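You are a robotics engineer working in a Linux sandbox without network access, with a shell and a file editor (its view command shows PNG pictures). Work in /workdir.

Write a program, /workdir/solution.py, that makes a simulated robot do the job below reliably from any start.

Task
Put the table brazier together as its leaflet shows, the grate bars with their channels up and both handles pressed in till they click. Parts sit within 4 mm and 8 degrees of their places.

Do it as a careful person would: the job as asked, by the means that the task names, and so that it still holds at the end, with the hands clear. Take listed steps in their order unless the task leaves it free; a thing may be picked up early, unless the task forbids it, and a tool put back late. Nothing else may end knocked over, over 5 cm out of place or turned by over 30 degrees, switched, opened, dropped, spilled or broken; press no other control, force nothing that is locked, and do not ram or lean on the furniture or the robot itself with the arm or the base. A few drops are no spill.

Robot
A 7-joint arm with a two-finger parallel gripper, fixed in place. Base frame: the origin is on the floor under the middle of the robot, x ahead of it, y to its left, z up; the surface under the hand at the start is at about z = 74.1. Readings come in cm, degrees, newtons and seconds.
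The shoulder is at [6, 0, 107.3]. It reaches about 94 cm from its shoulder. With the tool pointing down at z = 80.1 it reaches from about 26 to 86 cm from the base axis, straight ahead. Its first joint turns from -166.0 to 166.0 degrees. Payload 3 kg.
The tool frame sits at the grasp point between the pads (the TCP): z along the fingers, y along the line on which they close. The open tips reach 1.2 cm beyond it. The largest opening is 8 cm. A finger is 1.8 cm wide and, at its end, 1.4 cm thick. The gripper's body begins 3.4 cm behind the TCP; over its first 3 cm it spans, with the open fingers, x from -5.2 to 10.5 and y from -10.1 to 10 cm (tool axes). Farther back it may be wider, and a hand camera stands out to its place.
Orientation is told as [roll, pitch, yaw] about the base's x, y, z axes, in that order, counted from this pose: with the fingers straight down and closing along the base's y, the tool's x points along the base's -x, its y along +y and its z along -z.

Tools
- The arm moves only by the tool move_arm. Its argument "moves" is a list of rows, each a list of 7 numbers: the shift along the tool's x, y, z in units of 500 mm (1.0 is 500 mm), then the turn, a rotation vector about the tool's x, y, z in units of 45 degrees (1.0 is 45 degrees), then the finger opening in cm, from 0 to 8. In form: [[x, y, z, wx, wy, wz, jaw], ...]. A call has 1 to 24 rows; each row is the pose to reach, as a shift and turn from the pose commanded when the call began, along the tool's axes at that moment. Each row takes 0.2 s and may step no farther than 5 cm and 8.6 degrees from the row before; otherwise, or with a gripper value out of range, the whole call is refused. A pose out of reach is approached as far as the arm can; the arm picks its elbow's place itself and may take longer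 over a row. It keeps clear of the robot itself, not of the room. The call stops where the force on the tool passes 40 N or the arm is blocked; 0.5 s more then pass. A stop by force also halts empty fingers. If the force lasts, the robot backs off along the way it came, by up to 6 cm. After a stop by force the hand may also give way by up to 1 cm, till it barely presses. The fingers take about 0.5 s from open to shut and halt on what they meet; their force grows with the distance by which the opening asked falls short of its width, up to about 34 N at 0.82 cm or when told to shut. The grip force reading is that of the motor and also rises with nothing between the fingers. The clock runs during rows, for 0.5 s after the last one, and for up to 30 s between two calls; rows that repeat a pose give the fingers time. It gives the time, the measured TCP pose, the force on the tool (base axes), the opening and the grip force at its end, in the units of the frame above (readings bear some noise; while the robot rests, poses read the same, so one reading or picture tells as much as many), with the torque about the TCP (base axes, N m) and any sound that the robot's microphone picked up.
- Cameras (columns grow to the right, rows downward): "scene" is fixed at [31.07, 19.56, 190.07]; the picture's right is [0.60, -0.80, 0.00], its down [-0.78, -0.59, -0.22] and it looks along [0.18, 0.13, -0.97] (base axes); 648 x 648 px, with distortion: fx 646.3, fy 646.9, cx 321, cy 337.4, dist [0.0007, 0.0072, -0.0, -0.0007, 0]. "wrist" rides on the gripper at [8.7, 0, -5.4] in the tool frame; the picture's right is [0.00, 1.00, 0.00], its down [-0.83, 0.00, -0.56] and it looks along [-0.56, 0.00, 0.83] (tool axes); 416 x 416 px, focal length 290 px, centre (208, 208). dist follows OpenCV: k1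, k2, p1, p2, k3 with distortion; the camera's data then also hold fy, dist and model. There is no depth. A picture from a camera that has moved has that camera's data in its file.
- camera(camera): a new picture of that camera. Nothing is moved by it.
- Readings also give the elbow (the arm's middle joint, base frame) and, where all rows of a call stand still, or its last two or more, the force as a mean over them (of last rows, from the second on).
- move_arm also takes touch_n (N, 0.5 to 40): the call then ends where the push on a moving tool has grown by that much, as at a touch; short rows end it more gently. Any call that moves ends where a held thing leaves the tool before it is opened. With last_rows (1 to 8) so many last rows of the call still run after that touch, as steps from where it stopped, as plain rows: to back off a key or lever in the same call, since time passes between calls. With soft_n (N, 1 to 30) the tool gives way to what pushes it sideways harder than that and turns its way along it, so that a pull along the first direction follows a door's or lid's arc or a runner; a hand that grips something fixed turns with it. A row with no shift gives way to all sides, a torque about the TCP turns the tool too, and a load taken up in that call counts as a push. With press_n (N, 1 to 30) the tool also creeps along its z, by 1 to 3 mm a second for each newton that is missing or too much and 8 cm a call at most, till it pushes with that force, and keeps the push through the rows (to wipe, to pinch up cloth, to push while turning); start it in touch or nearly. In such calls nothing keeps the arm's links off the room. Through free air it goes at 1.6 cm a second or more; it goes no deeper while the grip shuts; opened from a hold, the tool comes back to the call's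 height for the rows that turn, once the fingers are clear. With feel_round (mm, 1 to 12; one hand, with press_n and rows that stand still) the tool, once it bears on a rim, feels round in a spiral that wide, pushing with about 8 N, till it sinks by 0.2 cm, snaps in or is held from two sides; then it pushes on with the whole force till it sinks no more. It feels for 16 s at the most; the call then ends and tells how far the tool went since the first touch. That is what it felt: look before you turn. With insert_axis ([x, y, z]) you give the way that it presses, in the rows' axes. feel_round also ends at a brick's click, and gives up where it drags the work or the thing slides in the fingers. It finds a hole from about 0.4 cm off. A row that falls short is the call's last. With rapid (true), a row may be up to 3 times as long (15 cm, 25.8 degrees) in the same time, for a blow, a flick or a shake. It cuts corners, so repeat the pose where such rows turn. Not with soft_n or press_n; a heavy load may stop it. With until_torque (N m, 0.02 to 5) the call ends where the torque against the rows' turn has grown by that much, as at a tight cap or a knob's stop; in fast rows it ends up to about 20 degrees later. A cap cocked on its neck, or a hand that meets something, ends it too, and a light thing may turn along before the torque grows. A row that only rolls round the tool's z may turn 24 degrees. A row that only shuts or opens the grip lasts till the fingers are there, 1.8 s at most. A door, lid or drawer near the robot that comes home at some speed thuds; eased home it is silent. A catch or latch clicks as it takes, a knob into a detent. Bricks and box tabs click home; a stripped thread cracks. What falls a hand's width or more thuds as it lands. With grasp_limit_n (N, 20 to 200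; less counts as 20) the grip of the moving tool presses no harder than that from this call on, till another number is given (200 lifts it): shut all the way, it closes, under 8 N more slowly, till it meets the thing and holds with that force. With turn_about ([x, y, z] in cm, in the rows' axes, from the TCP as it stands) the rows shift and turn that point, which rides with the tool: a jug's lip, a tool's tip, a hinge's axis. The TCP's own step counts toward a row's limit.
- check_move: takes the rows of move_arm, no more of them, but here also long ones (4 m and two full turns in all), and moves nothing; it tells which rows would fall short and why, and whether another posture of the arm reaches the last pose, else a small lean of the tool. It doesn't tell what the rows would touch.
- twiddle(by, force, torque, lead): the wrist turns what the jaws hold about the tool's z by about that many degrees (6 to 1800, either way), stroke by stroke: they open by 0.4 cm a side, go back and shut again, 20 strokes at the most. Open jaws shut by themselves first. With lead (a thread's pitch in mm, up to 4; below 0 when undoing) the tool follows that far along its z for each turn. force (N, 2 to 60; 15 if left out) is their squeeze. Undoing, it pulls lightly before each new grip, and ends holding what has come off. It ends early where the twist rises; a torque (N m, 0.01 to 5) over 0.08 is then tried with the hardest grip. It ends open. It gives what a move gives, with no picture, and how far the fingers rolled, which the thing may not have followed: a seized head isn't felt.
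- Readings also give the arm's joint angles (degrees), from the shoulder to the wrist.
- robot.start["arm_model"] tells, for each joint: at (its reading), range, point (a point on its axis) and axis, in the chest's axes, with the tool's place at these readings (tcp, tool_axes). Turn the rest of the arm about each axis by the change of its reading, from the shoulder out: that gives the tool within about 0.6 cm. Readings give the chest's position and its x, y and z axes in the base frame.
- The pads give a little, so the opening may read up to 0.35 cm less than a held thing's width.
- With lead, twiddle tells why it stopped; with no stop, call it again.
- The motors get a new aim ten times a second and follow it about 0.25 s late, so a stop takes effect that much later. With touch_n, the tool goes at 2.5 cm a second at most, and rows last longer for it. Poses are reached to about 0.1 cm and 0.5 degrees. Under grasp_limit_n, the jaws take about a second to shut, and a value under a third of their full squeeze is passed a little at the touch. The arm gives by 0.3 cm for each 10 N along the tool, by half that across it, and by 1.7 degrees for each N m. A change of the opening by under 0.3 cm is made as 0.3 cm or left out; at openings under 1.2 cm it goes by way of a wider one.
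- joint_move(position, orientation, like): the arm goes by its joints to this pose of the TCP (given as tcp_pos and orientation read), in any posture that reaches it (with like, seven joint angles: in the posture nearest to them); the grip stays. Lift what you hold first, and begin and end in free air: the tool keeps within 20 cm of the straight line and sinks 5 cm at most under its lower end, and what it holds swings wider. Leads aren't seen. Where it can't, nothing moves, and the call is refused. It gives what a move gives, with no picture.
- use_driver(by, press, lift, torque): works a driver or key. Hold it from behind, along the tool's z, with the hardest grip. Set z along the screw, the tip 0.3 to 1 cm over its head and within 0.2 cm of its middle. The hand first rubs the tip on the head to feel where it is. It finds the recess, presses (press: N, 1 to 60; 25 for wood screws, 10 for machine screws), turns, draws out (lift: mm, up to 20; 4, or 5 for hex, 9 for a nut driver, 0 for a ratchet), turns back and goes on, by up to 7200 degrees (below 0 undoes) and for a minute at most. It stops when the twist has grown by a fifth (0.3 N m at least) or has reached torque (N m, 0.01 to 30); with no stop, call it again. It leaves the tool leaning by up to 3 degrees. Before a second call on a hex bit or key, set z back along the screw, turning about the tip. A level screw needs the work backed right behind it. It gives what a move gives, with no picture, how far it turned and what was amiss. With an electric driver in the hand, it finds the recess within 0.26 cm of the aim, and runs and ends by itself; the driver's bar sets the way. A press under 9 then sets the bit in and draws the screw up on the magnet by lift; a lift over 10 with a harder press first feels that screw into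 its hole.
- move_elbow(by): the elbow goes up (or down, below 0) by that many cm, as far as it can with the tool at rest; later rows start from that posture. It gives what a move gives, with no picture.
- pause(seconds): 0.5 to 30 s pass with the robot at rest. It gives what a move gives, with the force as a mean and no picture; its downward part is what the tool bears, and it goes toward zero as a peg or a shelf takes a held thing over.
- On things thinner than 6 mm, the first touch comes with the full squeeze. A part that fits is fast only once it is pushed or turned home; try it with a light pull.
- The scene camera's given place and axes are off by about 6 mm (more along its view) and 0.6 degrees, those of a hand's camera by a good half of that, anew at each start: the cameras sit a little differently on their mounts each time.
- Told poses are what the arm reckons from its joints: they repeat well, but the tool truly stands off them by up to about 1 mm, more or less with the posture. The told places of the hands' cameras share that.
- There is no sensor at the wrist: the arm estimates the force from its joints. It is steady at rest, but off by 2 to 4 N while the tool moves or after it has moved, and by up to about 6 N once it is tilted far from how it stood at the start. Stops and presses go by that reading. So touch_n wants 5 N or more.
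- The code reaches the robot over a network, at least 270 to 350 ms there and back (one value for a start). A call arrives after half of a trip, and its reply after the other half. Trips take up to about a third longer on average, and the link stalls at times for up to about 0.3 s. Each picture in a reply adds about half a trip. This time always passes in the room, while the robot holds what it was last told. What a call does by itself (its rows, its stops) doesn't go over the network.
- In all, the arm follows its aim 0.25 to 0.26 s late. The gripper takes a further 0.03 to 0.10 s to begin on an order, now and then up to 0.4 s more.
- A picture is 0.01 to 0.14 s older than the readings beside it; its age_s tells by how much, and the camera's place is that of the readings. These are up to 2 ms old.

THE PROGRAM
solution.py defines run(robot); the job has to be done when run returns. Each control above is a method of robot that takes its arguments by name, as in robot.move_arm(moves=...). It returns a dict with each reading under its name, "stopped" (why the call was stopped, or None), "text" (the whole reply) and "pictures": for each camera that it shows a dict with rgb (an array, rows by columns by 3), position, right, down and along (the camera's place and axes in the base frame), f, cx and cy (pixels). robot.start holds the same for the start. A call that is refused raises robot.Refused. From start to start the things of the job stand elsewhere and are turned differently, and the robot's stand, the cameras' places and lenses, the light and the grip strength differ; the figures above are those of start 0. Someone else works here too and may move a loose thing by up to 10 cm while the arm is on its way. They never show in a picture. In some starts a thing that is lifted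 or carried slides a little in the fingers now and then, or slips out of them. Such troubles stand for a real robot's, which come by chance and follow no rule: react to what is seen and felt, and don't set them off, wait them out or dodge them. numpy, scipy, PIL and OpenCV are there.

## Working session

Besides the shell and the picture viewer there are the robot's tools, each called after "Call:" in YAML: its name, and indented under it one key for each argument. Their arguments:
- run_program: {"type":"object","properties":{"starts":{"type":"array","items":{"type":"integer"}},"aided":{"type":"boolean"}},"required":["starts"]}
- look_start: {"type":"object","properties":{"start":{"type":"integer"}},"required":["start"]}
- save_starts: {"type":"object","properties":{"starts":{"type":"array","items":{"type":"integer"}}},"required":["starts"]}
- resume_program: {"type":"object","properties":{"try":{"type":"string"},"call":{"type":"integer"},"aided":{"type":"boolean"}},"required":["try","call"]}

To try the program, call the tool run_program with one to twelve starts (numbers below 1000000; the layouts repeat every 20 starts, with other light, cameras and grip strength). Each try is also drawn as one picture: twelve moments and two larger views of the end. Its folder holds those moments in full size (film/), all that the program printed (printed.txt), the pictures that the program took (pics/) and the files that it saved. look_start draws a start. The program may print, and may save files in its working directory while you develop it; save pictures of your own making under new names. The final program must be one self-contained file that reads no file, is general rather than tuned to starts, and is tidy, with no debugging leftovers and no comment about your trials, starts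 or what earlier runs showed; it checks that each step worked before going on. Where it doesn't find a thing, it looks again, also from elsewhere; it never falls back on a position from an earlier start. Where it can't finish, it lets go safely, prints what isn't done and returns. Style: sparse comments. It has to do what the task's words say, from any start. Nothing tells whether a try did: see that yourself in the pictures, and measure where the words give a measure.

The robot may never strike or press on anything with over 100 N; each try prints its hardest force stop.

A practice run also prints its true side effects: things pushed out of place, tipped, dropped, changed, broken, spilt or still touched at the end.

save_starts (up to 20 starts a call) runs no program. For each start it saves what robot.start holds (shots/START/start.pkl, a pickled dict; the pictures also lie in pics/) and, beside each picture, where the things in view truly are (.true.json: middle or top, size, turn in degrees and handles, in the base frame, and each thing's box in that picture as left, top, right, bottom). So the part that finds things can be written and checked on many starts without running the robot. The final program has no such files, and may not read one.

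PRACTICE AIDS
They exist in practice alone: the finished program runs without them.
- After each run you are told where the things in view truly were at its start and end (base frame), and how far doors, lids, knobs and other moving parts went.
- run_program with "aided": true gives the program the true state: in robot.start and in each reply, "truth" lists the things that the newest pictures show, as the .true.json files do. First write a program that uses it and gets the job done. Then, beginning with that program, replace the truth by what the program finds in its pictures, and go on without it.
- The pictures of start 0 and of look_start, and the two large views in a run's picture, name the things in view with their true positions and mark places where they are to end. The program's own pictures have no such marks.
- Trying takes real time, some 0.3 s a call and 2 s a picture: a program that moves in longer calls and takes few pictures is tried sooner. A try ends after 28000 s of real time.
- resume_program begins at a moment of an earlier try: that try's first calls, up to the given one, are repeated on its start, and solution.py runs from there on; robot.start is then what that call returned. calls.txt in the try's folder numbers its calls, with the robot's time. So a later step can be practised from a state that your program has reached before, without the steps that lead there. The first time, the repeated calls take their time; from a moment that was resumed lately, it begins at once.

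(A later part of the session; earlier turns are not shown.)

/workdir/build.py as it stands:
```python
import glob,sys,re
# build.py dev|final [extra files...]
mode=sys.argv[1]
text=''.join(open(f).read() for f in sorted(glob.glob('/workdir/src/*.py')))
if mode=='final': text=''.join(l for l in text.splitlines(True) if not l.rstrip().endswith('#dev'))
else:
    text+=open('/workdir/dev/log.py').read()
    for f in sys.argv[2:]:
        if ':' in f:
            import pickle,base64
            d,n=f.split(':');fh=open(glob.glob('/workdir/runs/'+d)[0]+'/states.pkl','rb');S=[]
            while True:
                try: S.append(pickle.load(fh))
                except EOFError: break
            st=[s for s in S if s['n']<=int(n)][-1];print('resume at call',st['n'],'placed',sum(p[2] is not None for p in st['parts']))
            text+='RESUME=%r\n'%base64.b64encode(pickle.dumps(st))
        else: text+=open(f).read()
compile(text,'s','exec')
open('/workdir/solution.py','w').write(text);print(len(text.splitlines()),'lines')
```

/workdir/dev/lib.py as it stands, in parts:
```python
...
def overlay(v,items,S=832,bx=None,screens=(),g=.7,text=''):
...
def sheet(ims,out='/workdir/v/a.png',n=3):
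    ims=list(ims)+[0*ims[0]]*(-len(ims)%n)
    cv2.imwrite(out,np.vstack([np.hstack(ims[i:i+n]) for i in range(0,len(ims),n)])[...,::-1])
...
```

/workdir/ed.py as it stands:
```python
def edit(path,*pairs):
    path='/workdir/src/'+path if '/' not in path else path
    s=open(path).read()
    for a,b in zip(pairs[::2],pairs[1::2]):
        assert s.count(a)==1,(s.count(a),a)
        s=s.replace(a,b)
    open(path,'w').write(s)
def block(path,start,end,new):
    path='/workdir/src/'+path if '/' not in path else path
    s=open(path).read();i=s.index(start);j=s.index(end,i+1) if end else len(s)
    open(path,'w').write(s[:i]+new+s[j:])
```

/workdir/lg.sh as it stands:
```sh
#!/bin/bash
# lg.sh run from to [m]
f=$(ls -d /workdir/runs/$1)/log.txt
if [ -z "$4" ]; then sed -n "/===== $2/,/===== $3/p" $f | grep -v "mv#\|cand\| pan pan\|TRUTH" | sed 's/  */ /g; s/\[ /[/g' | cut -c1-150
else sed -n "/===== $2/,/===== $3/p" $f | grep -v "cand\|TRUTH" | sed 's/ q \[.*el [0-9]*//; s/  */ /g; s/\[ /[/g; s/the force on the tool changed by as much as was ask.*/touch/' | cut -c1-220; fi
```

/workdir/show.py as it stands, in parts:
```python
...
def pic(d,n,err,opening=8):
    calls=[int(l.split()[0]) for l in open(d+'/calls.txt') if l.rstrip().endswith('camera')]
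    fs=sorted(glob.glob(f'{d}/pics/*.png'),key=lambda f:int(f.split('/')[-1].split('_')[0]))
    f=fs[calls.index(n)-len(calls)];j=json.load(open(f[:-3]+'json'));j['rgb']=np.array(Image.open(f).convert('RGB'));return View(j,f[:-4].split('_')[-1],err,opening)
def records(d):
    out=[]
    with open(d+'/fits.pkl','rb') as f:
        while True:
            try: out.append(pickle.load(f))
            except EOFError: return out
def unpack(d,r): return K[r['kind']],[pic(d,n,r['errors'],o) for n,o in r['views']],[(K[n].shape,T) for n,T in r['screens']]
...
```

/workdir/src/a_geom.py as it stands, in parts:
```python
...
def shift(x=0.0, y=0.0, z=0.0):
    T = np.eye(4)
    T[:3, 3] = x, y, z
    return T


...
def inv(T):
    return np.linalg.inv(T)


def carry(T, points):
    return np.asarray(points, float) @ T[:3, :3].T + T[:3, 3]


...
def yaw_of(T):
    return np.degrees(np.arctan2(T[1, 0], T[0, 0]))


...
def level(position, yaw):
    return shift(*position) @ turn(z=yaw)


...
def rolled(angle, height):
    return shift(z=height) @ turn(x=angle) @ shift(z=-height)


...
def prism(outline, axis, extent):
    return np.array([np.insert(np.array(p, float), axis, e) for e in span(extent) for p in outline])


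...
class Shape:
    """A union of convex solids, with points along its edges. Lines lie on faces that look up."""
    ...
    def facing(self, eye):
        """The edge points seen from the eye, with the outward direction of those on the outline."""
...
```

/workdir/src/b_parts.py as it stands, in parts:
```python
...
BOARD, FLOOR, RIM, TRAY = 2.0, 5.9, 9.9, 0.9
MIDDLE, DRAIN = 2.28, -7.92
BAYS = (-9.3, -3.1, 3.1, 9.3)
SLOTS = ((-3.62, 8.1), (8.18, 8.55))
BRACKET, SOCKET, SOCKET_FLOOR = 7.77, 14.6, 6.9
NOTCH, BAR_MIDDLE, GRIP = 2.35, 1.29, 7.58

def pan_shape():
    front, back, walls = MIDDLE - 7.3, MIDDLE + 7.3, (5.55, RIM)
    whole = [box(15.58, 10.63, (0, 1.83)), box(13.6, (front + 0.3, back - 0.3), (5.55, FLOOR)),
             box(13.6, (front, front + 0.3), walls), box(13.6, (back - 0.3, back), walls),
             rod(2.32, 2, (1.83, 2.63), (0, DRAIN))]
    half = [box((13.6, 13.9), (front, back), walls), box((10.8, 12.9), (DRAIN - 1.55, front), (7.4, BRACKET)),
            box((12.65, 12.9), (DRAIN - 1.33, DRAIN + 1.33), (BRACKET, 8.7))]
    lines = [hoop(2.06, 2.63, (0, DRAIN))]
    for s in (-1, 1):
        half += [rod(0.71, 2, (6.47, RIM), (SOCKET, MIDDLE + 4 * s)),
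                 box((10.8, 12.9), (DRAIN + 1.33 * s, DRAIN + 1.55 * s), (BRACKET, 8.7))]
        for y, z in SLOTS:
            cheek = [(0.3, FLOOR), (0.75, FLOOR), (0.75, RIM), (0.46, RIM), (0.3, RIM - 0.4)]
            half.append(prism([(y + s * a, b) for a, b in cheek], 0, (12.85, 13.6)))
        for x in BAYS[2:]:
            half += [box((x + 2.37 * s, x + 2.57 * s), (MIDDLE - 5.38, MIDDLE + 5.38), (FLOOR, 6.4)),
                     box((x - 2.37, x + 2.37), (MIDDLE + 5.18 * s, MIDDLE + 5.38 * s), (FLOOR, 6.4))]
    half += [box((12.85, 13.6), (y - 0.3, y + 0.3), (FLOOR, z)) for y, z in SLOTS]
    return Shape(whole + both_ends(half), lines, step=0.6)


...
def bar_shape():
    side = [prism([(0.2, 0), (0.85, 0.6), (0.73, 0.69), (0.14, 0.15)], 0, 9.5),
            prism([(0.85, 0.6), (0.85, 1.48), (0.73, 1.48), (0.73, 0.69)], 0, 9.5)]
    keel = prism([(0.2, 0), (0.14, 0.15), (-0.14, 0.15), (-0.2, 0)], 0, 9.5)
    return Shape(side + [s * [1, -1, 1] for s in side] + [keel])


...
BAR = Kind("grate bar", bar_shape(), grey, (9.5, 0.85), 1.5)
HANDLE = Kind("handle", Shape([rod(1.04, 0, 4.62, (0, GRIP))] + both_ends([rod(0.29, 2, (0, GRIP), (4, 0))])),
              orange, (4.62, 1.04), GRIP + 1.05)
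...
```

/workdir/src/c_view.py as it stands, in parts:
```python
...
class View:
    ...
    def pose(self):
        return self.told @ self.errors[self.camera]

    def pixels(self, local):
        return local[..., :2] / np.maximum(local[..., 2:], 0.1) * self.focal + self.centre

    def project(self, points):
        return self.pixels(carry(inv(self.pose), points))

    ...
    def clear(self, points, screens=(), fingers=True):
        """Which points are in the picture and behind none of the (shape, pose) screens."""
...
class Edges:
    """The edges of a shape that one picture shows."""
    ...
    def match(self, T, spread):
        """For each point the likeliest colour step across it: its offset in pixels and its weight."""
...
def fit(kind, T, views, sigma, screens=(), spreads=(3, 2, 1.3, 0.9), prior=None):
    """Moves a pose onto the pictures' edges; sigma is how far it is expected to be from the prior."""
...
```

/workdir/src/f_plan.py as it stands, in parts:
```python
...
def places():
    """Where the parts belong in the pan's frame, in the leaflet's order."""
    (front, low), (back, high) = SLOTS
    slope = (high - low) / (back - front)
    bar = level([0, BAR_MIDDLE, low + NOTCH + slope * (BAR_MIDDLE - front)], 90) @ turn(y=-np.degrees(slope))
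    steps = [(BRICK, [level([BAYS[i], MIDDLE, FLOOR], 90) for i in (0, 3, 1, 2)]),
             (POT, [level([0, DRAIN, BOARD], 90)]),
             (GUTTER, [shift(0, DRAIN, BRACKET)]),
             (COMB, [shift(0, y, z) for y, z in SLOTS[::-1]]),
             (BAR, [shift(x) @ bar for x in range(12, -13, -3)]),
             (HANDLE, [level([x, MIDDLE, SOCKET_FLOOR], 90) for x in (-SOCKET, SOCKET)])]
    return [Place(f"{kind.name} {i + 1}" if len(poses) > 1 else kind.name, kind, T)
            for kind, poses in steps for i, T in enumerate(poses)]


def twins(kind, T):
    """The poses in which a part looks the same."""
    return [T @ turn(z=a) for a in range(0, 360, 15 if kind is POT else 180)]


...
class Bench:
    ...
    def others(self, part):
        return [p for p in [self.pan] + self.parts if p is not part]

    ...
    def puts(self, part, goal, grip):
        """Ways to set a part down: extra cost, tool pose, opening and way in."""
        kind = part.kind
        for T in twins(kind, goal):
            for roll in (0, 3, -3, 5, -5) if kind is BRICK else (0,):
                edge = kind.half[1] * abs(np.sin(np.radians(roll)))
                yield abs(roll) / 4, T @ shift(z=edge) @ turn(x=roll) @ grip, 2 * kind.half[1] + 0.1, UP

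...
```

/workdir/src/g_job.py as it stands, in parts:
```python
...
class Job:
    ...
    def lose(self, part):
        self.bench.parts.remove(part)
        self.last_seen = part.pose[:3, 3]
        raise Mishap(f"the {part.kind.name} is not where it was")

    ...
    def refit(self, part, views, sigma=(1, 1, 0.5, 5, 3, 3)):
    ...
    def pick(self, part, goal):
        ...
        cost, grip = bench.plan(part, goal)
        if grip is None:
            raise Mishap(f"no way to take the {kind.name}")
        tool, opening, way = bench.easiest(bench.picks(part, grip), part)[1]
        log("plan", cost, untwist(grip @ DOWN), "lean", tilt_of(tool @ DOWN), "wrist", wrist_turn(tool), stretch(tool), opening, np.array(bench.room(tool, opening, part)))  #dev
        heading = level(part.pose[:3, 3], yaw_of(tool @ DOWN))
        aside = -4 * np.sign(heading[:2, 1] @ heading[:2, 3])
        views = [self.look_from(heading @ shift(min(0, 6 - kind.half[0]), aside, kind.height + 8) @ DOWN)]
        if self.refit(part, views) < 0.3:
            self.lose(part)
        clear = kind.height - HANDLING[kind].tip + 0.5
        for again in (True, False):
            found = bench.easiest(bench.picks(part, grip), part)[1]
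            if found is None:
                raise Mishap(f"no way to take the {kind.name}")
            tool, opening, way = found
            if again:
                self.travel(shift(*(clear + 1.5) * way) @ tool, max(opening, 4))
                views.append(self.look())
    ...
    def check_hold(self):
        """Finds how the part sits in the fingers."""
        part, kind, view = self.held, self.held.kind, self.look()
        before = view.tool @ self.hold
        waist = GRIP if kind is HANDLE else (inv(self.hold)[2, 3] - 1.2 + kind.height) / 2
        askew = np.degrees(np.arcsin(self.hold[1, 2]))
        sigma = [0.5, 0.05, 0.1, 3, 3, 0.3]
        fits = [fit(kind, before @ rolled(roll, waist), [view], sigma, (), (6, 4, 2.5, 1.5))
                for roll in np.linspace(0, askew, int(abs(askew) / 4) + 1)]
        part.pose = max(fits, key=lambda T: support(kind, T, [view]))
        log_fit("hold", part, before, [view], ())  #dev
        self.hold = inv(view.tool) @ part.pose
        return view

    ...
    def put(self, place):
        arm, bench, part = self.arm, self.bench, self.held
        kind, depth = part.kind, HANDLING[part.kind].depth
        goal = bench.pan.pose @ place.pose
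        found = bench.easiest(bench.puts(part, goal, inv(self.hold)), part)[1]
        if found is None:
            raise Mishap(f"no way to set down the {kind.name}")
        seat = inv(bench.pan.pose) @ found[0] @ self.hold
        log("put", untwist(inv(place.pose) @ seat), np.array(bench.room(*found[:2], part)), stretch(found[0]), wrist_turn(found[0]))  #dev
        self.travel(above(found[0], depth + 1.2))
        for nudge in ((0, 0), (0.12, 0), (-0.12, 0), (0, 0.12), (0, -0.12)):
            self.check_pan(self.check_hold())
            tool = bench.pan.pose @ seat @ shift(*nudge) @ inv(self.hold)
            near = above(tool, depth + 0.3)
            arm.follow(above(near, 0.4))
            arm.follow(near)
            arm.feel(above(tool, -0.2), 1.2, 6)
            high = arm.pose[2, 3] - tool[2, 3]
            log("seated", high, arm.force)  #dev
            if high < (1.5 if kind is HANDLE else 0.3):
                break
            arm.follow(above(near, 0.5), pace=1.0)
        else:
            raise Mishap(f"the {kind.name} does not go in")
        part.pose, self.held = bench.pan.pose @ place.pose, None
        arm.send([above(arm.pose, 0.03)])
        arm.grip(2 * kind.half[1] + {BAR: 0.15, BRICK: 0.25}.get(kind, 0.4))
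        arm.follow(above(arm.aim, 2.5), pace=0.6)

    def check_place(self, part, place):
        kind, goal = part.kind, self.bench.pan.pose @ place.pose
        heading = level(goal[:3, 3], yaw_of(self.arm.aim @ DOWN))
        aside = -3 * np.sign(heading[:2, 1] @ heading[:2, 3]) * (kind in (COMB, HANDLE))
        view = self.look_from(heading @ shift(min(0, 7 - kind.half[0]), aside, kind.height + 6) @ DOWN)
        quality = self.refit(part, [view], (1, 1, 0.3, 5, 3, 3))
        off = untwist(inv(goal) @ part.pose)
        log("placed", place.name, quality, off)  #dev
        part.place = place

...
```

```bash
cd /workdir && python3 - <<'E'
from ed import *
edit('g_job.py','''        sigma = [0.5, 0.05, 0.1, 3, 3, 0.3]
        fits = [fit(kind, before @ rolled(roll, waist), [view], sigma, (), (6, 4, 2.5, 1.5))
                for roll in np.linspace(0, askew, int(abs(askew) / 4) + 1)]
''','''        if kind is HANDLE or self.arm.opening > 2 * kind.half[1] + 0.03:
            rolls, sigma = np.linspace(0, askew, int(abs(askew) / 4) + 1), [0.5, 0.05, 0.1, 3, 3, 0.3]
        else:
            rolls, sigma = [askew], [0.5, 0.01, 0.1, 0.1, 3, 0.1]
        fits = [fit(kind, before @ rolled(roll, waist), [view], sigma, (), (6, 4, 2.5, 1.5)) for roll in rolls]
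''')
E
python3 build.py dev 011_start2:150
```

```text
resume at call 149 placed 6
1301 lines
```

Call:
resume_program:
  try: "011_start2"
  call: 149
  aided: true

```text
start 2: the program crashed; ended at 511 s after 140 calls; force stops 0; side effects: bz bar is still touched; picture: runs/013_start2/film.png
truly, at the start (base frame, cm): brazier pan middle [66.3, 18.7, 79.0], turned -83.0 degrees; grate bar middle [40.8, 49.0, 76.9], turned 1.0 degrees; grate bar middle [44.2, 49.1, 76.9], turned 1.0 degrees; grate bar middle [47.6, 49.1, 76.9], turned 1.0 degrees; grate bar middle [51.0, 49.2, 76.9], turned 1.0 degrees; grate bar middle [54.4, 49.3, 76.9], turned 1.0 degrees; grate bar middle [57.8, 49.4, 76.9], turned 1.0 degrees; grate bar middle [61.2, 49.4, 76.9], turned 1.0 degrees; grate bar middle [64.6, 49.5, 76.9], turned 1.0 degrees; grate bar middle [68.0, 49.6, 76.9], turned 1.0 degrees; grate comb middle [46.9, 15.9, 76.6], turned -86.0 degrees; grate comb middle [50.6, 16.2, 76.6], turned -86.0 degrees; grease gutter middle [42.5, 15.6, 75.8], turned -86.0 degrees; small firebrick middle [51.0, -15.3, 75.9], turned 6.0 degrees; small firebrick middle [58.5, -14.6, 75.9], turned 6.0 degrees; small firebrick middle [66.1, -13.8, 75.9], turned 6.0 degrees
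truly, at the end (base frame, cm): brazier pan middle [66.4, 18.7, 79.0], turned -83.0 degrees; grate bar middle [69.2, 7.0, 85.3], turned -83.0 degrees; grate bar middle [68.8, 9.9, 85.3], turned -83.0 degrees; grate bar middle [68.3, 12.7, 87.5], turned -83.0 degrees; grate bar middle [51.0, 49.2, 76.9], turned 1.0 degrees; grate bar middle [54.4, 49.3, 76.9], turned 1.0 degrees; grate bar middle [57.8, 49.4, 76.9], turned 1.0 degrees; grate bar middle [61.2, 49.4, 76.9], turned 1.0 degrees; grate bar middle [64.6, 49.5, 76.9], turned 1.0 degrees; grate bar middle [68.0, 49.6, 76.9], turned 1.0 degrees; grate comb middle [74.5, 19.7, 83.8], turned -83.0 degrees; grate comb middle [62.8, 18.3, 83.8], turned -83.0 degrees; grease gutter middle [58.5, 17.7, 82.7], turned -83.0 degrees; small firebrick middle [67.4, 28.3, 80.9], turned -83.0 degrees; small firebrick middle [69.7, 9.8, 80.9], turned -83.0 degrees; small firebrick middle [68.2, 22.1, 80.9], turned -83.0 degrees
Traceback (most recent call last):
  File "solution.py", line 1246, in run
    job.fill(place)
    ~~~~~~~~^^^^^^^
  File "solution.py", line 1230, in fill
    self.put(place)
    ~~~~~~~~^^^^^^^
  File "solution.py", line 1188, in put
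    raise Mishap(f"the {kind.name} does not go in")
<run_path>.Mishap: the grate bar does not go in
```

```bash
cd /workdir && ./lg.sh 013_start2 "comb 1" x | cut -c1-140; grep TRUTH runs/013_start2/log.txt | tail -1
```

```text
===== comb 1
plan 1.81 [-1.5 0. 3.25 0. -0. 0. ] lean 4.0 wrist 29.75 34.43 1.79 [1.18 0.67]
 #151 refit comb moved [-0.01 -0.05 0.01 0. 0.02 -0.31] support [0.76] err [0.04 -0. 0.08] tilt 0.47 0
 #153 refit comb moved [0.03 0.05 0.01 0.36 -0.14 0.24] support [0.71 0.72] err [0.06 0.03 0.09] tilt 0.17 0
 #158 hold comb moved [0.01 -0.39 0. -7.88 0.06 0.05] support [0.81] err [-0.04 -0. 0.01] tilt 8.04 8
put [0. 0. -0. -0. 0. 180.] [0.74 5.34] 62.18 37.13
 #160 hold comb moved [-0.04 0. -0. -0.04 0.43 -0.02] support [0.37] err [0.02 0.04 -0. ] tilt 0.67 0
seated -0.23 [-1.2 0.7 -2.7]
 #169 refit comb moved [0.13 0.47 -0.01 -0.8 2.66 0.7 ] support [0.48] err [0.12 0.44 0.47] tilt 2.78 0
placed comb 1 0.48 [0.13 0.47 -0.01 -0.8 2.66 0.7 ]
===== comb 2
plan 5.22 [-1.5 0. 3.85 0. -0. 0. ] lean 20.0 wrist 30.86 33.87 2.16 [2.17 1.22]
 #171 refit comb moved [-0.03 -0.22 -0.01 0.31 0.12 0.16] support [0.73] err [0.03 0.02 0.07] tilt 0.54 0
 #173 refit comb moved [0.03 0. -0. 0.2 -0.12 0.01] support [0.72 0.72] err [0.05 0.02 0.07] tilt 0.34 0
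 #178 hold comb moved [0.01 -1.05 0.13 -19.44 0.04 0.1 ] support [0.76] err [-0.02 -0.05 0.13] tilt 20.17 19
put [-0. -0. 0. 0. 0. 180.] [1.02 3.98] 50.52 35.6
 #180 hold comb moved [-0.01 -0.01 -0.01 0.01 0.08 0.02] support [0.36] err [-0. -0.06 0.04] tilt 0.27 1
seated 0.07 [-0.7 -0.3 -1.5]
 #188 refit comb moved [0.13 -0.65 0.09 -2.94 -1.05 -0.21] support [0.6] err [0.09 -0.63 0.08] tilt 3.12 0
placed comb 2 0.6 [0.13 -0.65 0.09 -2.94 -1.05 -0.21]
===== grate bar 1
plan 0.24 [-2. 0. 1.9 0. -0. 0. ] lean 0.26 wrist -7.17 50.5 1.96 [0.08 3.73]
 #190 refit grate bar moved [0.37 -0.22 -0.94 3.5 -4.6 1.45] support [0.63] err [0.22 -0.31 -0.98] tilt 5.88 0
 #192 refit grate bar moved [-0.13 0.18 0.56 -3.3 1.39 -0.53] support [0.62 0.4 ] err [0.12 -0.06 -0.42] tilt 3.06 0
MISHAP a finger met something beside the grate bar
plan 0.52 [-2. 0. 1.9 0. -0. 0. ] lean 2.99 wrist -6.34 49.9 1.96 [-0.05 3.14]
 #198 refit grate bar moved [0.16 -0.24 -0.74 3.74 -1.17 0.41] support [0.6] err [0.24 -0.43 -1.14] tilt 6.03 0
 #200 refit grate bar moved [-0.28 0.37 1.13 -4.04 4.06 -1.31] support [0.63 0.64] err [0.02 0. -0.01] tilt 0.36 0
put [0. 0. -0. 0. -0. -0.] [1.35 4.04] 51.76 -44.19
 #206 hold grate bar moved [-0.03 -0.02 -0.05 -0.35 0.21 -0.03] support [0.54] err [-0.02 0.01 -0.05] tilt 1.92 2
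seated 0.06 [-1.8 0.2 1.2]
 #214 refit grate bar moved [0.02 -0.04 -0.11 -0.06 2.07 -0.14] support [0.6] err [-0.05 -0.02 -0.03] tilt 0.13 0
placed grate bar 1 0.6 [0.02 -0.04 -0.11 -0.06 2.07 -0.14]
===== grate bar 2
plan 0.28 [-2. 0. 1.9 0. -0. 0. ] lean 0.62 wrist -4.54 52.71 1.96 [0.13 3.68]
 #216 refit grate bar moved [0.03 -0.08 -0.07 0.38 -1.21 0.03] support [0.67] err [-0. -0.03 -0.16] tilt 0.94 0
 #218 refit grate bar moved [-0.04 0.02 0.09 -0.43 0.54 -0.15] support [0.67 0.66] err [-0.04 -0. -0.06] tilt 0.3 0
put [0. -0. 0. 0. -0. 0.] [-0.18 3.78] 51.94 -46.96
 #224 hold grate bar moved [-0.04 -0.02 -0.04 -0.48 0.54 0.01] support [0.54] err [-0.02 0.02 -0.08] tilt 1.86 2
seated 0.67 [-0.9 -1.2 -1.4]
 #229 hold grate bar moved [-0.01 0. -0.02 -0.01 0.2 0.02] support [0.54] err [-0. 0.01 -0.09] tilt 2.11 3
seated 0.75 [-1.7 1.5 0.7]
 #234 hold grate bar moved [-0. -0. 0. 0. 0.06 0. ] support [0.54] err [-0.04 -0.03 -0.13] tilt 2.48 3
seated 0.77 [-1.3 2.8 2. ]
 #239 hold grate bar moved [0. -0. -0. 0. -0.08 0.01] support [0.54] err [-0.03 0.04 -0.07] tilt 2.14 3
seated 0.13 [0.9 -1.5 -0.5]
 #247 refit grate bar moved [0.06 0. -0.15 -0.01 1.94 -0.37] support [0.6] err [-0.01 -0.01 -0.07] tilt 0.24 0
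placed grate bar 2 0.6 [0.06 0. -0.15 -0.01 1.94 -0.37]
===== grate bar 3
plan 0.25 [-2. 0. 1.9 0. -0. 0. ] lean 0.28 wrist -2.25 54.84 1.96 [0.08 3.75]
 #249 refit grate bar moved [0.35 -0.24 -0.96 3.59 -4.74 1.44] support [0.61] err [0.26 -0.33 -0.97] tilt 5.99 0
 #251 refit grate bar moved [-0.07 0.15 0.44 -1.73 0.06 -0.05] support [0.59 0.32] err [0.19 -0.14 -0.54] tilt 4.98 0
MISHAP a finger met something beside the grate bar
plan 0.54 [-2. 0. 1.94 0. 6. 0. ] lean 1.55 wrist -0.96 55.45 1.96 [-0.15 3.05]
 #257 refit grate bar moved [0.09 -0.21 -0.52 1.57 -0.44 0.16] support [0.61] err [0.17 -0.39 -1.04] tilt 6.19 0
 #259 refit grate bar moved [-0.25 0.31 0.98 -3.53 4.58 -1.5 ] support [0.63 0.66] err [-0.02 -0.04 -0.06] tilt 0.41 0
put [-0. -0. -0. 0. -0. -0.] [-0.22 3.77] 54.18 -49.73
 #265 hold grate bar moved [-0.05 -0.01 -0.06 -0.41 0.72 0.03] support [0.59] err [-0. 0.03 -0.07] tilt 1.59 2
seated 0.72 [-2. -0.6 -0.4]
 #270 hold grate bar moved [-0.01 0. -0.01 0. 0.36 0. ] support [0.58] err [-0.03 0.03 -0.12] tilt 2.19 3
seated 0.71 [-1. 1.3 0.8]
 #275 hold grate bar moved [-0. -0. -0. 0. 0.19 0. ] support [0.58] err [-0.03 -0. -0.15] tilt 2.51 3
seated 0.72 [-0.2 1.4 -1.5]
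 #280 hold grate bar moved [-0. 0. 0.01 0. -0.08 0.01] support [0.58] err [0.02 0. -0.09] tilt 2.33 3
seated 0.64 [-0.5 -0.7 -1.6]
 #285 hold grate bar moved [0. 0. -0.01 0. -0.06 0.01] support [0.58] err [-0.05 0.03 -0.12] tilt 2.0 3
seated 0.74 [-1.3 0.3 -1.2]
TRUTH pan[0.06 0.07 5.01] t0 bar[12.02  1.39 11.31] t0 bar[ 8.99  1.36 11.31] t0 comb[0.08 8.23 9.81] t0 comb[ 0.   -3.55  9.81] t0 gutter[ 0.06 -7.89  8.71] t0 firebrick[-9.34  2.27  6.91] t0 firebrick[9.3  2.23 6.91] t0 firebrick[-3.09  2.29  6.91] t0
```

```bash
cd /workdir && ./lg.sh 013_start2 "grate bar 2" "grate bar 3" m | grep "mv#" | cut -c1-165
```

```text
 mv#215 t398.2 n13 [40.25 45.53 85.5 ] [-0.2 0.1 91.4] miss [-0.05 -0.02 0.07 0.2 0.1 0.03] F [-1.4 -1.1 -1.2] M [0.06 -0.14 0.04] jaw 8.0 7.96 0.2 
 mv#217 t400.6 n4 [44.34 47.11 80.73] [0.4 -0.4 91.2] miss [-0.02 -0.06 -0.06 -0.4 0.19 0.24] F [-1.6 1.5 -1. ] M [-0.32 -0.05 0.06] jaw 4.0 3.94 0.2 
 mv#219 t403.0 n4 [44.25 47.04 79.27] [-0.2 -0.4 91.2] miss [0.02 -0. 0.01 0.2 -0.34 0.09] F [-2.4 0.9 0.5] M [-0.21 -0.14 -0.03] jaw 1.96 1.96 0.1 
 mv#220 t404.6 n4 [44.24 47.08 77.95] [-0.2 0.1 91.2] miss [-0.02 0.01 0.03 0.2 0.16 0.09] F [-1.6 -0.5 -0.1] M [-0.06 -0.16 0.16] jaw 1.96 1.96 0.0 {'touch_n': 7} 
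 mv#221 t406.1 n2 [44.23 47.08 77.98] [-0.2 0. 91.2] miss [-0.01 0.01 -0.01 0.1 -0.02 0.05] F [-1.7 -0.6 0.1] M [-0.02 -0.17 0.17] jaw 0.0 1.63 33.4 
 mv#222 t408.0 n5 [44.25 47.07 81.06] [-0.2 0.1 91.2] miss [0.01 -0.01 -0.09 0.05 0.09 0.02] F [-0.7 0.3 -3.3] M [-0.19 0.05 0.06] jaw 0.0 1.63 33.2 
 mv#223 t412.8 n17 [66.91 9.77 88.81] [-0.5 -2.2 7.4] miss [-0.19 0.01 0.15 -0. -0.07 -0.24] F [-1.4 0. -2. ] M [-0.07 -0.06 0.01] jaw 0.0 1.63 33.1 
 mv#225 t414.5 n1 [66.78 9.78 88.43] [0.1 -2.3 7.4] miss [-0.07 0.04 0.05 -0.12 0.37 -0.23] F [-0.8 -0.4 -0.8] M [0.05 0.02 0.1 ] jaw 0.0 1.63 33.1 
 mv#226 t415.6 n1 [66.78 9.76 88.02] [-0.1 -2.8 6.9] miss [-0.06 0.02 0.06 0.1 -0.13 0.27] F [-0.9 -1. -1.3] M [0.09 -0.04 0.09] jaw 0.0 1.63 33.2 
 mv#227 t417.7 n8 [66.77 9.81 87.14] [0. -2.7 7. ] miss [-0.1 0.07 -0.86 -0. -0.03 0.17] F [-0.9 -1.2 -1.4] M [0.08 0.03 -0.01] jaw 0.0 1.63 33.1 {'touch_n': 6} stop
 mv#228 t419.5 n4 [66.71 9.67 88.64] [-0.1 -2.7 7.4] miss [0.01 -0.06 -0.07 0.08 -0.03 -0.23] F [-0.8 -0.4 -3.7] M [0.04 -0.06 -0.03] jaw 0.0 1.63 32.8 
 mv#230 t421.2 n1 [66.82 9.73 88.57] [-0.1 -2.7 7.4] miss [-0. -0.02 -0.08 0.09 0.17 -0.25] F [-0.3 -1.8 -2.7] M [0.17 0.01 -0.09] jaw 0.0 1.63 33.1 
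 mv#231 t422.3 n1 [66.81 9.73 88.09] [-0.1 -2.8 7.4] miss [0.01 -0.02 0. 0.09 0.07 -0.25] F [-1. -0.7 -1.5] M [0.19 -0.02 -0.05] jaw 0.0 1.63 32.6 
 mv#232 t424.5 n8 [66.82 9.77 87.24] [0.2 -2.7 7.1] miss [-0.05 0.02 -0.95 -0.2 0.17 0.05] F [-1.7 1.5 0.7] M [-0.07 -0.06 0.02] jaw 0.0 1.63 33.5 {'touch_n': 6} sto
 mv#233 t426.4 n4 [66.77 9.7 88.55] [0.1 -3.1 7. ] miss [0.06 -0.05 0.04 -0.09 -0.23 0.15] F [-2.2 0.4 -3.7] M [-0.18 -0.05 0.02] jaw 0.0 1.63 33.3 
 mv#235 t428.1 n1 [66.58 9.73 88.45] [0.1 -3.2 7.1] miss [-0.02 -0.01 0.03 -0.1 -0.27 0.06] F [-0.9 0.9 -1.4] M [-0.21 0.05 -0.02] jaw 0.0 1.63 33.6 
 mv#236 t429.3 n1 [66.63 9.76 88.1 ] [-0.2 -2.6 7.1] miss [-0.07 0.01 -0.02 0.2 0.33 0.06] F [-1. 0.8 1. ] M [-0.13 0.04 0.14] jaw 0.0 1.63 33.3 
 mv#237 t431.3 n8 [66.58 9.69 87.25] [-0.1 -2.8 7.1] miss [-0.06 -0.05 -0.97 0.1 0.13 0.06] F [-1.3 2.8 2. ] M [-0.16 -0.07 0.03] jaw 0.0 1.63 32.9 {'touch_n': 6} st
 mv#238 t433.0 n4 [66.57 9.78 88.55] [-0.1 -2.8 7.1] miss [-0.01 0.04 0.03 0.1 0.13 0.06] F [-1.4 -0.8 -1.7] M [0.1 0.05 0.15] jaw 0.0 1.63 32.5 
 mv#240 t434.7 n1 [66.67 9.89 88.54] [-0.1 -2.8 7.1] miss [0.01 0.04 -0.05 0.1 0.05 0.05] F [-2.1 -0.5 -1.6] M [0. -0.1 0.04] jaw 0.0 1.63 33.1 
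 mv#241 t436.0 n1 [66.63 9.84 88.07] [-0.1 -2.8 7.1] miss [0.06 -0.01 0.01 0.1 0.05 0.05] F [-1.6 0.2 -1.4] M [-0.09 0. -0.07] jaw 0.0 1.63 33.0 
 mv#242 t438.6 n8 [66.68 9.83 86.62] [0.1 -3. 7.5] miss [-0. -0.03 -0.33 -0.12 -0.15 -0.35] F [0.9 -1.5 -0.5] M [0.08 0.23 0.03] jaw 0.0 1.63 32.8 {'touch_n': 6} sto
 mv#243 t439.7 n1 [66.68 9.82 86.62] [0.1 -3.1 7.4] miss [0. -0.01 0.03 0.01 -0.1 0.1 ] F [0.7 -1. -0.6] M [0.06 0.22 0.01] jaw 0.0 1.63 32.9 
 mv#244 t441.6 n2 [66.7 9.87 86.67] [0.1 -3.1 7.4] miss [-0.03 0.04 -0.03 0. -0.05 0.05] F [-0.1 1.5 1. ] M [-0.11 0.03 0.04] jaw 1.85 1.89 0.1 
 mv#245 t443.9 n7 [66.64 9.9 89.12] [0.1 -3.1 7.5] miss [0.04 0.06 0.03 -0. -0.02 -0.07] F [-1.6 0.4 -2.2] M [-0.1 -0.17 -0.02] jaw 1.85 1.89 0.1 
 mv#246 t445.6 n4 [66.26 9.66 92.1 ] [0.1 0. 7.3] miss [-0.01 0. 0.03 -0.1 -0. 0.16] F [-0.7 0.1 -2.1] M [-0.12 0.06 0.04] jaw 8.0 7.96 0.0 
```

```bash
cd /workdir && python3 show.py 013_start2 190 200 206 169 188 247
```

```text
(no output)
```

View /workdir/v/a.png

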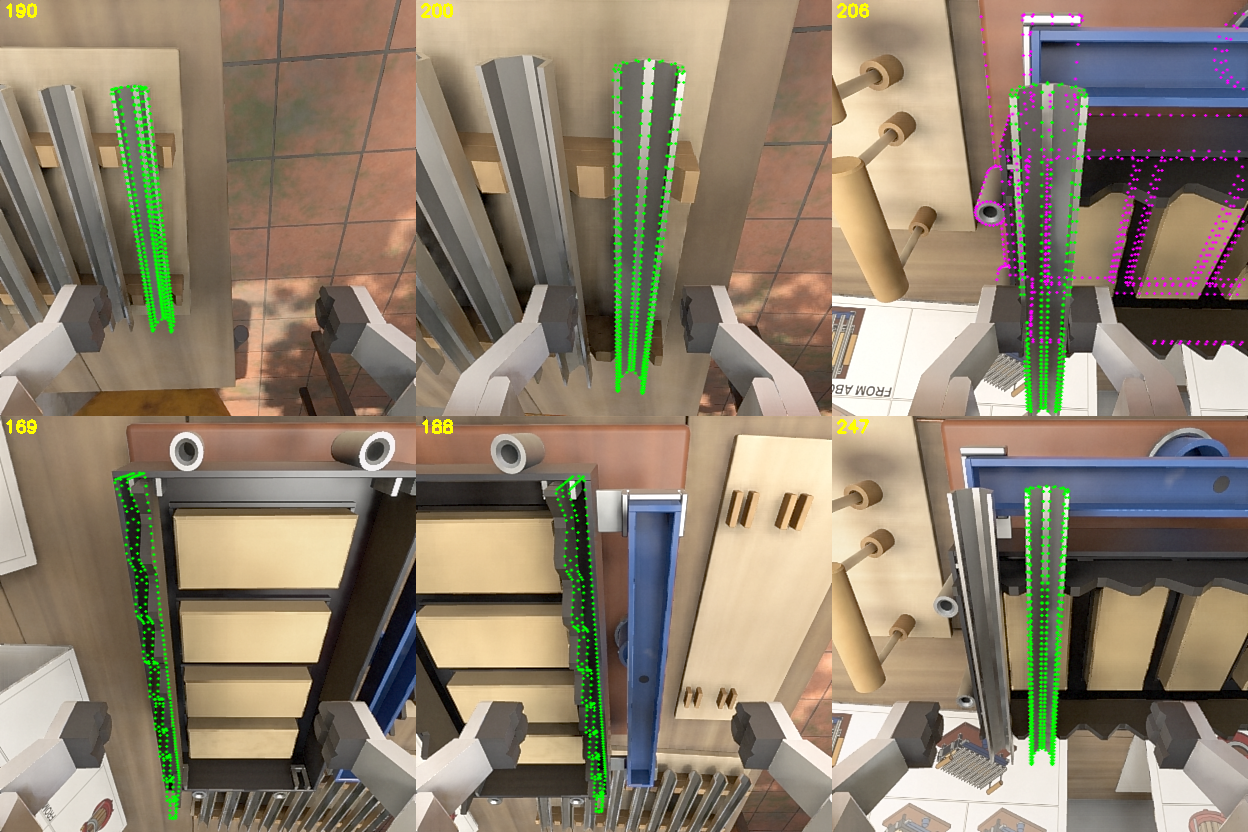

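```bash
cd /workdir && cat > t16.py <<'E'
import sys;sys.argv=sys.argv[:1]
src=open('show.py').read().split("if __name__")[0];exec(src)
d='/workdir/runs/013_start2';R=records(d);ims=[]
for n,end in((200,-1),(200,1),(206,-1),(216,-1),(216,1),(247,1)):
    r=[x for x in R if x['n']==n and x['tag']!='pan'][0];k,vs,sc=unpack(d,r);v=vs[-1];T=r['pose']
    ends=sorted([v.project(carry(T,[s*9.5,0,.75])) for s in(-1,1)],key=lambda u:u[1]);u=ends[(end+1)//2]
    w=90 if (end<0 and n in(200,206)) else 50
    bx=(int(np.clip(u[0]-w/2,0,416-w)),int(np.clip(u[1]-w/2,0,416-w)),w)
    S=Shape(BAR.shape.solids,step=.1)
    ims+=[overlay(v,[],330,bx,g=.8,text=str(n)),overlay(v,[(S,T)],330,bx,g=.8)]
sheet(ims,n=4)
E
python3 t16.py
```

```text
(no output)
```

View /workdir/v/a.png

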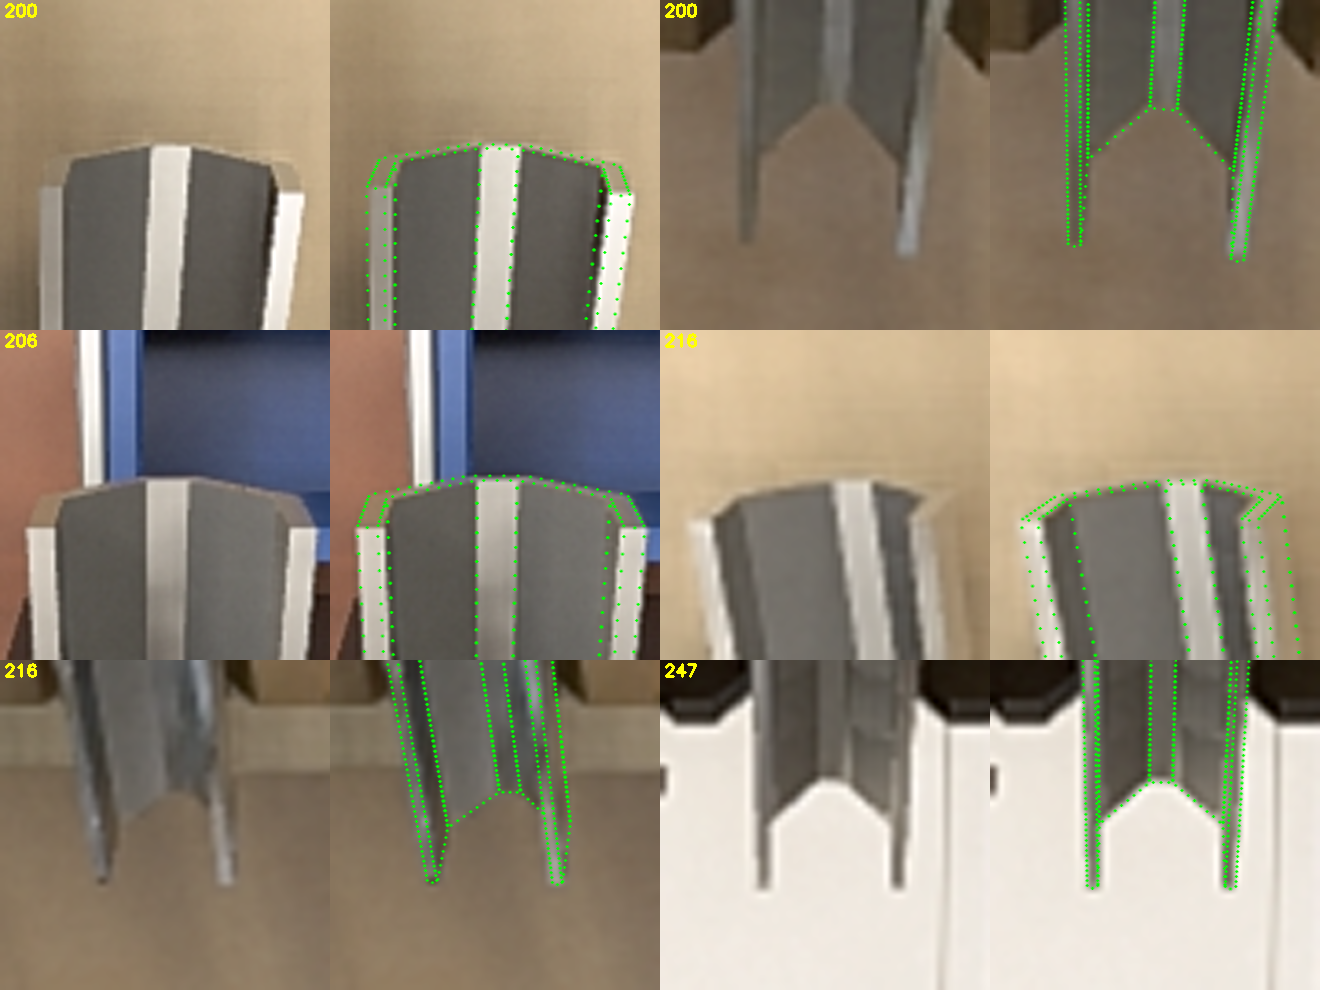

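```bash
cd /workdir && cat > t17.py <<'E'
import sys;sys.argv=sys.argv[:1]
src=open('show.py').read().split("if __name__")[0];exec(src)
d='/workdir/runs/013_start2';R=records(d)
def solids(p):
    kb,sh,ow,iw,ish,ik,iz,top,L=p[:9]
    side=[prism([(kb,0),(ow,sh),(iw,ish),(ik,iz)],0,L),prism([(ow,sh),(ow,top),(iw,top),(iw,ish)],0,L)]
    return side+[s*[1,-1,1] for s in side]+[prism([(kb,0),(ik,iz),(-ik,iz),(-kb,0)],0,L)]
p=[.2,.6,.85,.71,.69,.14,.15,1.48,9.5]
G=[];z0=[x for x in R if x['tag']=='pan'][0]['pose'][2,3];print(z0)
for n,ns,z in((200,[(190,8),(192,4),(198,8),(200,4)],2.1),(218,[(216,8),(218,4),(190,8),(249,8),(200,4),(259,4)],2.1),(259,[(249,8),(251,4),(257,8),(259,4),(216,8),(218,4)],2.1),(214,[(214,8),(247,8)],10.55)):
    r=[x for x in R if x['n']==n and x['tag']!='pan'][0];T=r['pose'];G.append(([pic(d,a,r['errors'],o) for a,o in ns],len(p)));p+=[T[0,3],T[1,3],z0+z,yaw_of(T)]
p=np.array(p);p0=p.copy();sig=np.array([.1]*9+[1,1,.03,1]*4)
for spread in(2,1.3,1,1,.8,.8):
    S=Shape(solids(p),step=.25);M=[]
    for vs,i in G:
        T=level(p[i:i+3],p[i+3])
        for v in vs:
            idx,_=S.facing(carry(inv(T),v.pose[:3,3]));idx=idx[v.clear(carry(T,S.points[idx]))];e=Edges(v,S,T);loc,nn,miss,w=e.match(T,spread);M.append((v,i,idx,v.pixels(loc)+nn*miss[:,None],nn,np.sqrt(w)))
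    def res(p):
        c=np.vstack(solids(p));r=S.rows;P=c[r[:,0].astype(int)]*(1-r[:,2:3])+c[r[:,1].astype(int)]*r[:,2:3]
        return np.concatenate([((v.project(carry(level(p[i:i+3],p[i+3]),P[idx]))-q)*nn).sum(1)*w for v,i,idx,q,nn,w in M]+[(p-p0)/sig])
    r=res(p);J=np.array([(res(p+1e-3*e)-r)/1e-3 for e in np.eye(len(p))]).T;p=p-np.linalg.lstsq(J,r,rcond=None)[0]
    print(np.sqrt((r**2).mean()).round(3),' '.join('%.3f'%x for x in p[:9]),p[11::4]-z0)
E
python3 t17.py
```

```text
73.99222060206979
0.683 0.187 0.595 0.852 0.712 0.663 0.143 0.104 1.447 9.529 [ 2.18  2.12  2.08 10.57]
0.486 0.179 0.583 0.857 0.706 0.669 0.143 0.098 1.436 9.532 [ 2.19  2.11  2.09 10.57]
0.408 0.172 0.574 0.858 0.703 0.668 0.142 0.095 1.433 9.533 [ 2.19  2.11  2.1  10.57]
0.403 0.171 0.574 0.858 0.702 0.670 0.142 0.096 1.434 9.531 [ 2.19  2.11  2.11 10.57]
0.354 0.173 0.576 0.858 0.700 0.675 0.142 0.100 1.438 9.529 [ 2.19  2.1   2.12 10.56]
0.346 0.174 0.580 0.858 0.699 0.680 0.142 0.105 1.443 9.524 [ 2.19  2.1   2.13 10.56]
```

```bash
cd /workdir && python3 - <<'E'
from ed import *
edit('b_parts.py','SLOTS = ((-3.62, 8.1), (8.18, 8.55))','SLOTS, SLOT_FLOOR = (MIDDLE + 5.9, MIDDLE - 5.9), 8.1',
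'NOTCH, BAR_MIDDLE, GRIP = 2.35, 1.29, 7.58','NOTCH, GRATE, BAR_MIDDLE, GRIP = 2.35, 10.55, 1.29, 7.58',
'        for y, z in SLOTS:\n','        for y in SLOTS:\n',
'(FLOOR, z)) for y, z in SLOTS]','(FLOOR, SLOT_FLOOR)) for y in SLOTS]',
'[(0.2, 0), (0.85, 0.6), (0.73, 0.69), (0.14, 0.15)]','[(0.17, 0), (0.85, 0.6), (0.7, 0.7), (0.14, 0.13)]',
'[(0.85, 0.6), (0.85, 1.48), (0.73, 1.48), (0.73, 0.69)]','[(0.85, 0.6), (0.85, 1.47), (0.7, 1.47), (0.7, 0.7)]',
'[(0.2, 0), (0.14, 0.15), (-0.14, 0.15), (-0.2, 0)]','[(0.17, 0), (0.14, 0.13), (-0.14, 0.13), (-0.17, 0)]')
block('f_plan.py','    (front, low), (back, high) = SLOTS','    steps = [','')
edit('f_plan.py','[shift(0, y, z) for y, z in SLOTS[::-1]]','[shift(0, y, SLOT_FLOOR) for y in SLOTS]',
'[shift(x) @ bar for x in range(12, -13, -3)]','[level([x, BAR_MIDDLE, GRATE], 90) for x in range(12, -13, -3)]',
'''        for T in twins(kind, goal):
            for roll in (0, 3''','''        if kind is BAR and any(p.kind is BAR and p.place for p in self.others(part)):
            goal = goal @ shift(0, 0.25, 0.22)
        for T in twins(kind, goal):
            for roll in (0, 3''')
edit('g_job.py','''        if self.refit(part, views) < 0.3:
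            self.lose(part)
        clear''','''        if self.refit(part, views, (1, 1, 0.03, 2, 0.2, 3)) < 0.3:
            self.lose(part)
        clear''',
"if high < (1.5 if kind is HANDLE else 0.3):","if high < {HANDLE: 2.3, BAR: 0.7}.get(kind, 0.3):",
"self.refit(part, [view], (1, 1, 0.3, 5, 3, 3))","self.refit(part, [view], (1, 1, 1 if kind is HANDLE else 0.03, 2, 0.2, 3))")
E
python3 build.py dev 013_start2:189
```

```text
resume at call 188 placed 8
1300 lines
```

Call:
resume_program:
  try: "013_start2"
  call: 188
  aided: true

```text
start 2: the program crashed; ended at 730 s after 223 calls; force stops 0; side effects: bz handle is still touched; picture: runs/014_start2/film.png
truly, at the start (base frame, cm): brazier pan middle [66.3, 18.7, 79.0], turned -83.0 degrees; grate bar middle [40.8, 49.0, 76.9], turned 1.0 degrees; grate bar middle [44.2, 49.1, 76.9], turned 1.0 degrees; grate bar middle [47.6, 49.1, 76.9], turned 1.0 degrees; grate bar middle [51.0, 49.2, 76.9], turned 1.0 degrees; grate bar middle [54.4, 49.3, 76.9], turned 1.0 degrees; grate bar middle [57.8, 49.4, 76.9], turned 1.0 degrees; grate bar middle [61.2, 49.4, 76.9], turned 1.0 degrees; grate bar middle [64.6, 49.5, 76.9], turned 1.0 degrees; grate bar middle [68.0, 49.6, 76.9], turned 1.0 degrees; grate comb middle [46.9, 15.9, 76.6], turned -86.0 degrees; grate comb middle [50.6, 16.2, 76.6], turned -86.0 degrees; grease gutter middle [42.5, 15.6, 75.8], turned -86.0 degrees; small firebrick middle [51.0, -15.3, 75.9], turned 6.0 degrees; small firebrick middle [58.5, -14.6, 75.9], turned 6.0 degrees; small firebrick middle [66.1, -13.8, 75.9], turned 6.0 degrees
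truly, at the end (base frame, cm): brazier pan middle [66.4, 18.7, 79.0], turned -83.0 degrees; grate bar middle [69.2, 7.0, 85.3], turned -84.0 degrees; grate bar middle [68.8, 10.0, 85.3], turned -84.0 degrees; grate bar middle [68.4, 12.9, 85.3], turned -84.0 degrees; grate bar middle [68.0, 15.9, 85.3], turned -84.0 degrees; grate bar middle [67.7, 18.9, 85.3], turned -84.0 degrees; grate bar middle [67.2, 21.9, 85.3], turned -84.0 degrees; grate bar middle [66.9, 24.9, 85.3], turned -84.0 degrees; grate bar middle [66.5, 27.8, 85.3], turned -84.0 degrees; grate bar middle [66.2, 30.8, 85.3], turned -84.0 degrees; grate comb middle [74.5, 19.7, 83.8], turned -83.0 degrees; grate comb middle [62.8, 18.3, 83.8], turned -83.0 degrees; grease gutter middle [58.5, 17.7, 82.7], turned -83.0 degrees; small firebrick middle [67.4, 28.3, 80.9], turned -83.0 degrees; small firebrick middle [69.7, 9.8, 80.9], turned -83.0 degrees; small firebrick middle [68.2, 22.1, 80.9], turned -83.0 degrees
Traceback (most recent call last):
  File "solution.py", line 1245, in run
    job.fill(place)
    ~~~~~~~~^^^^^^^
  File "solution.py", line 1229, in fill
    self.put(place)
    ~~~~~~~~^^^^^^^
  File "solution.py", line 1187, in put
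    raise Mishap(f"the {kind.name} does not go in")
<run_path>.Mishap: the handle does not go in
```

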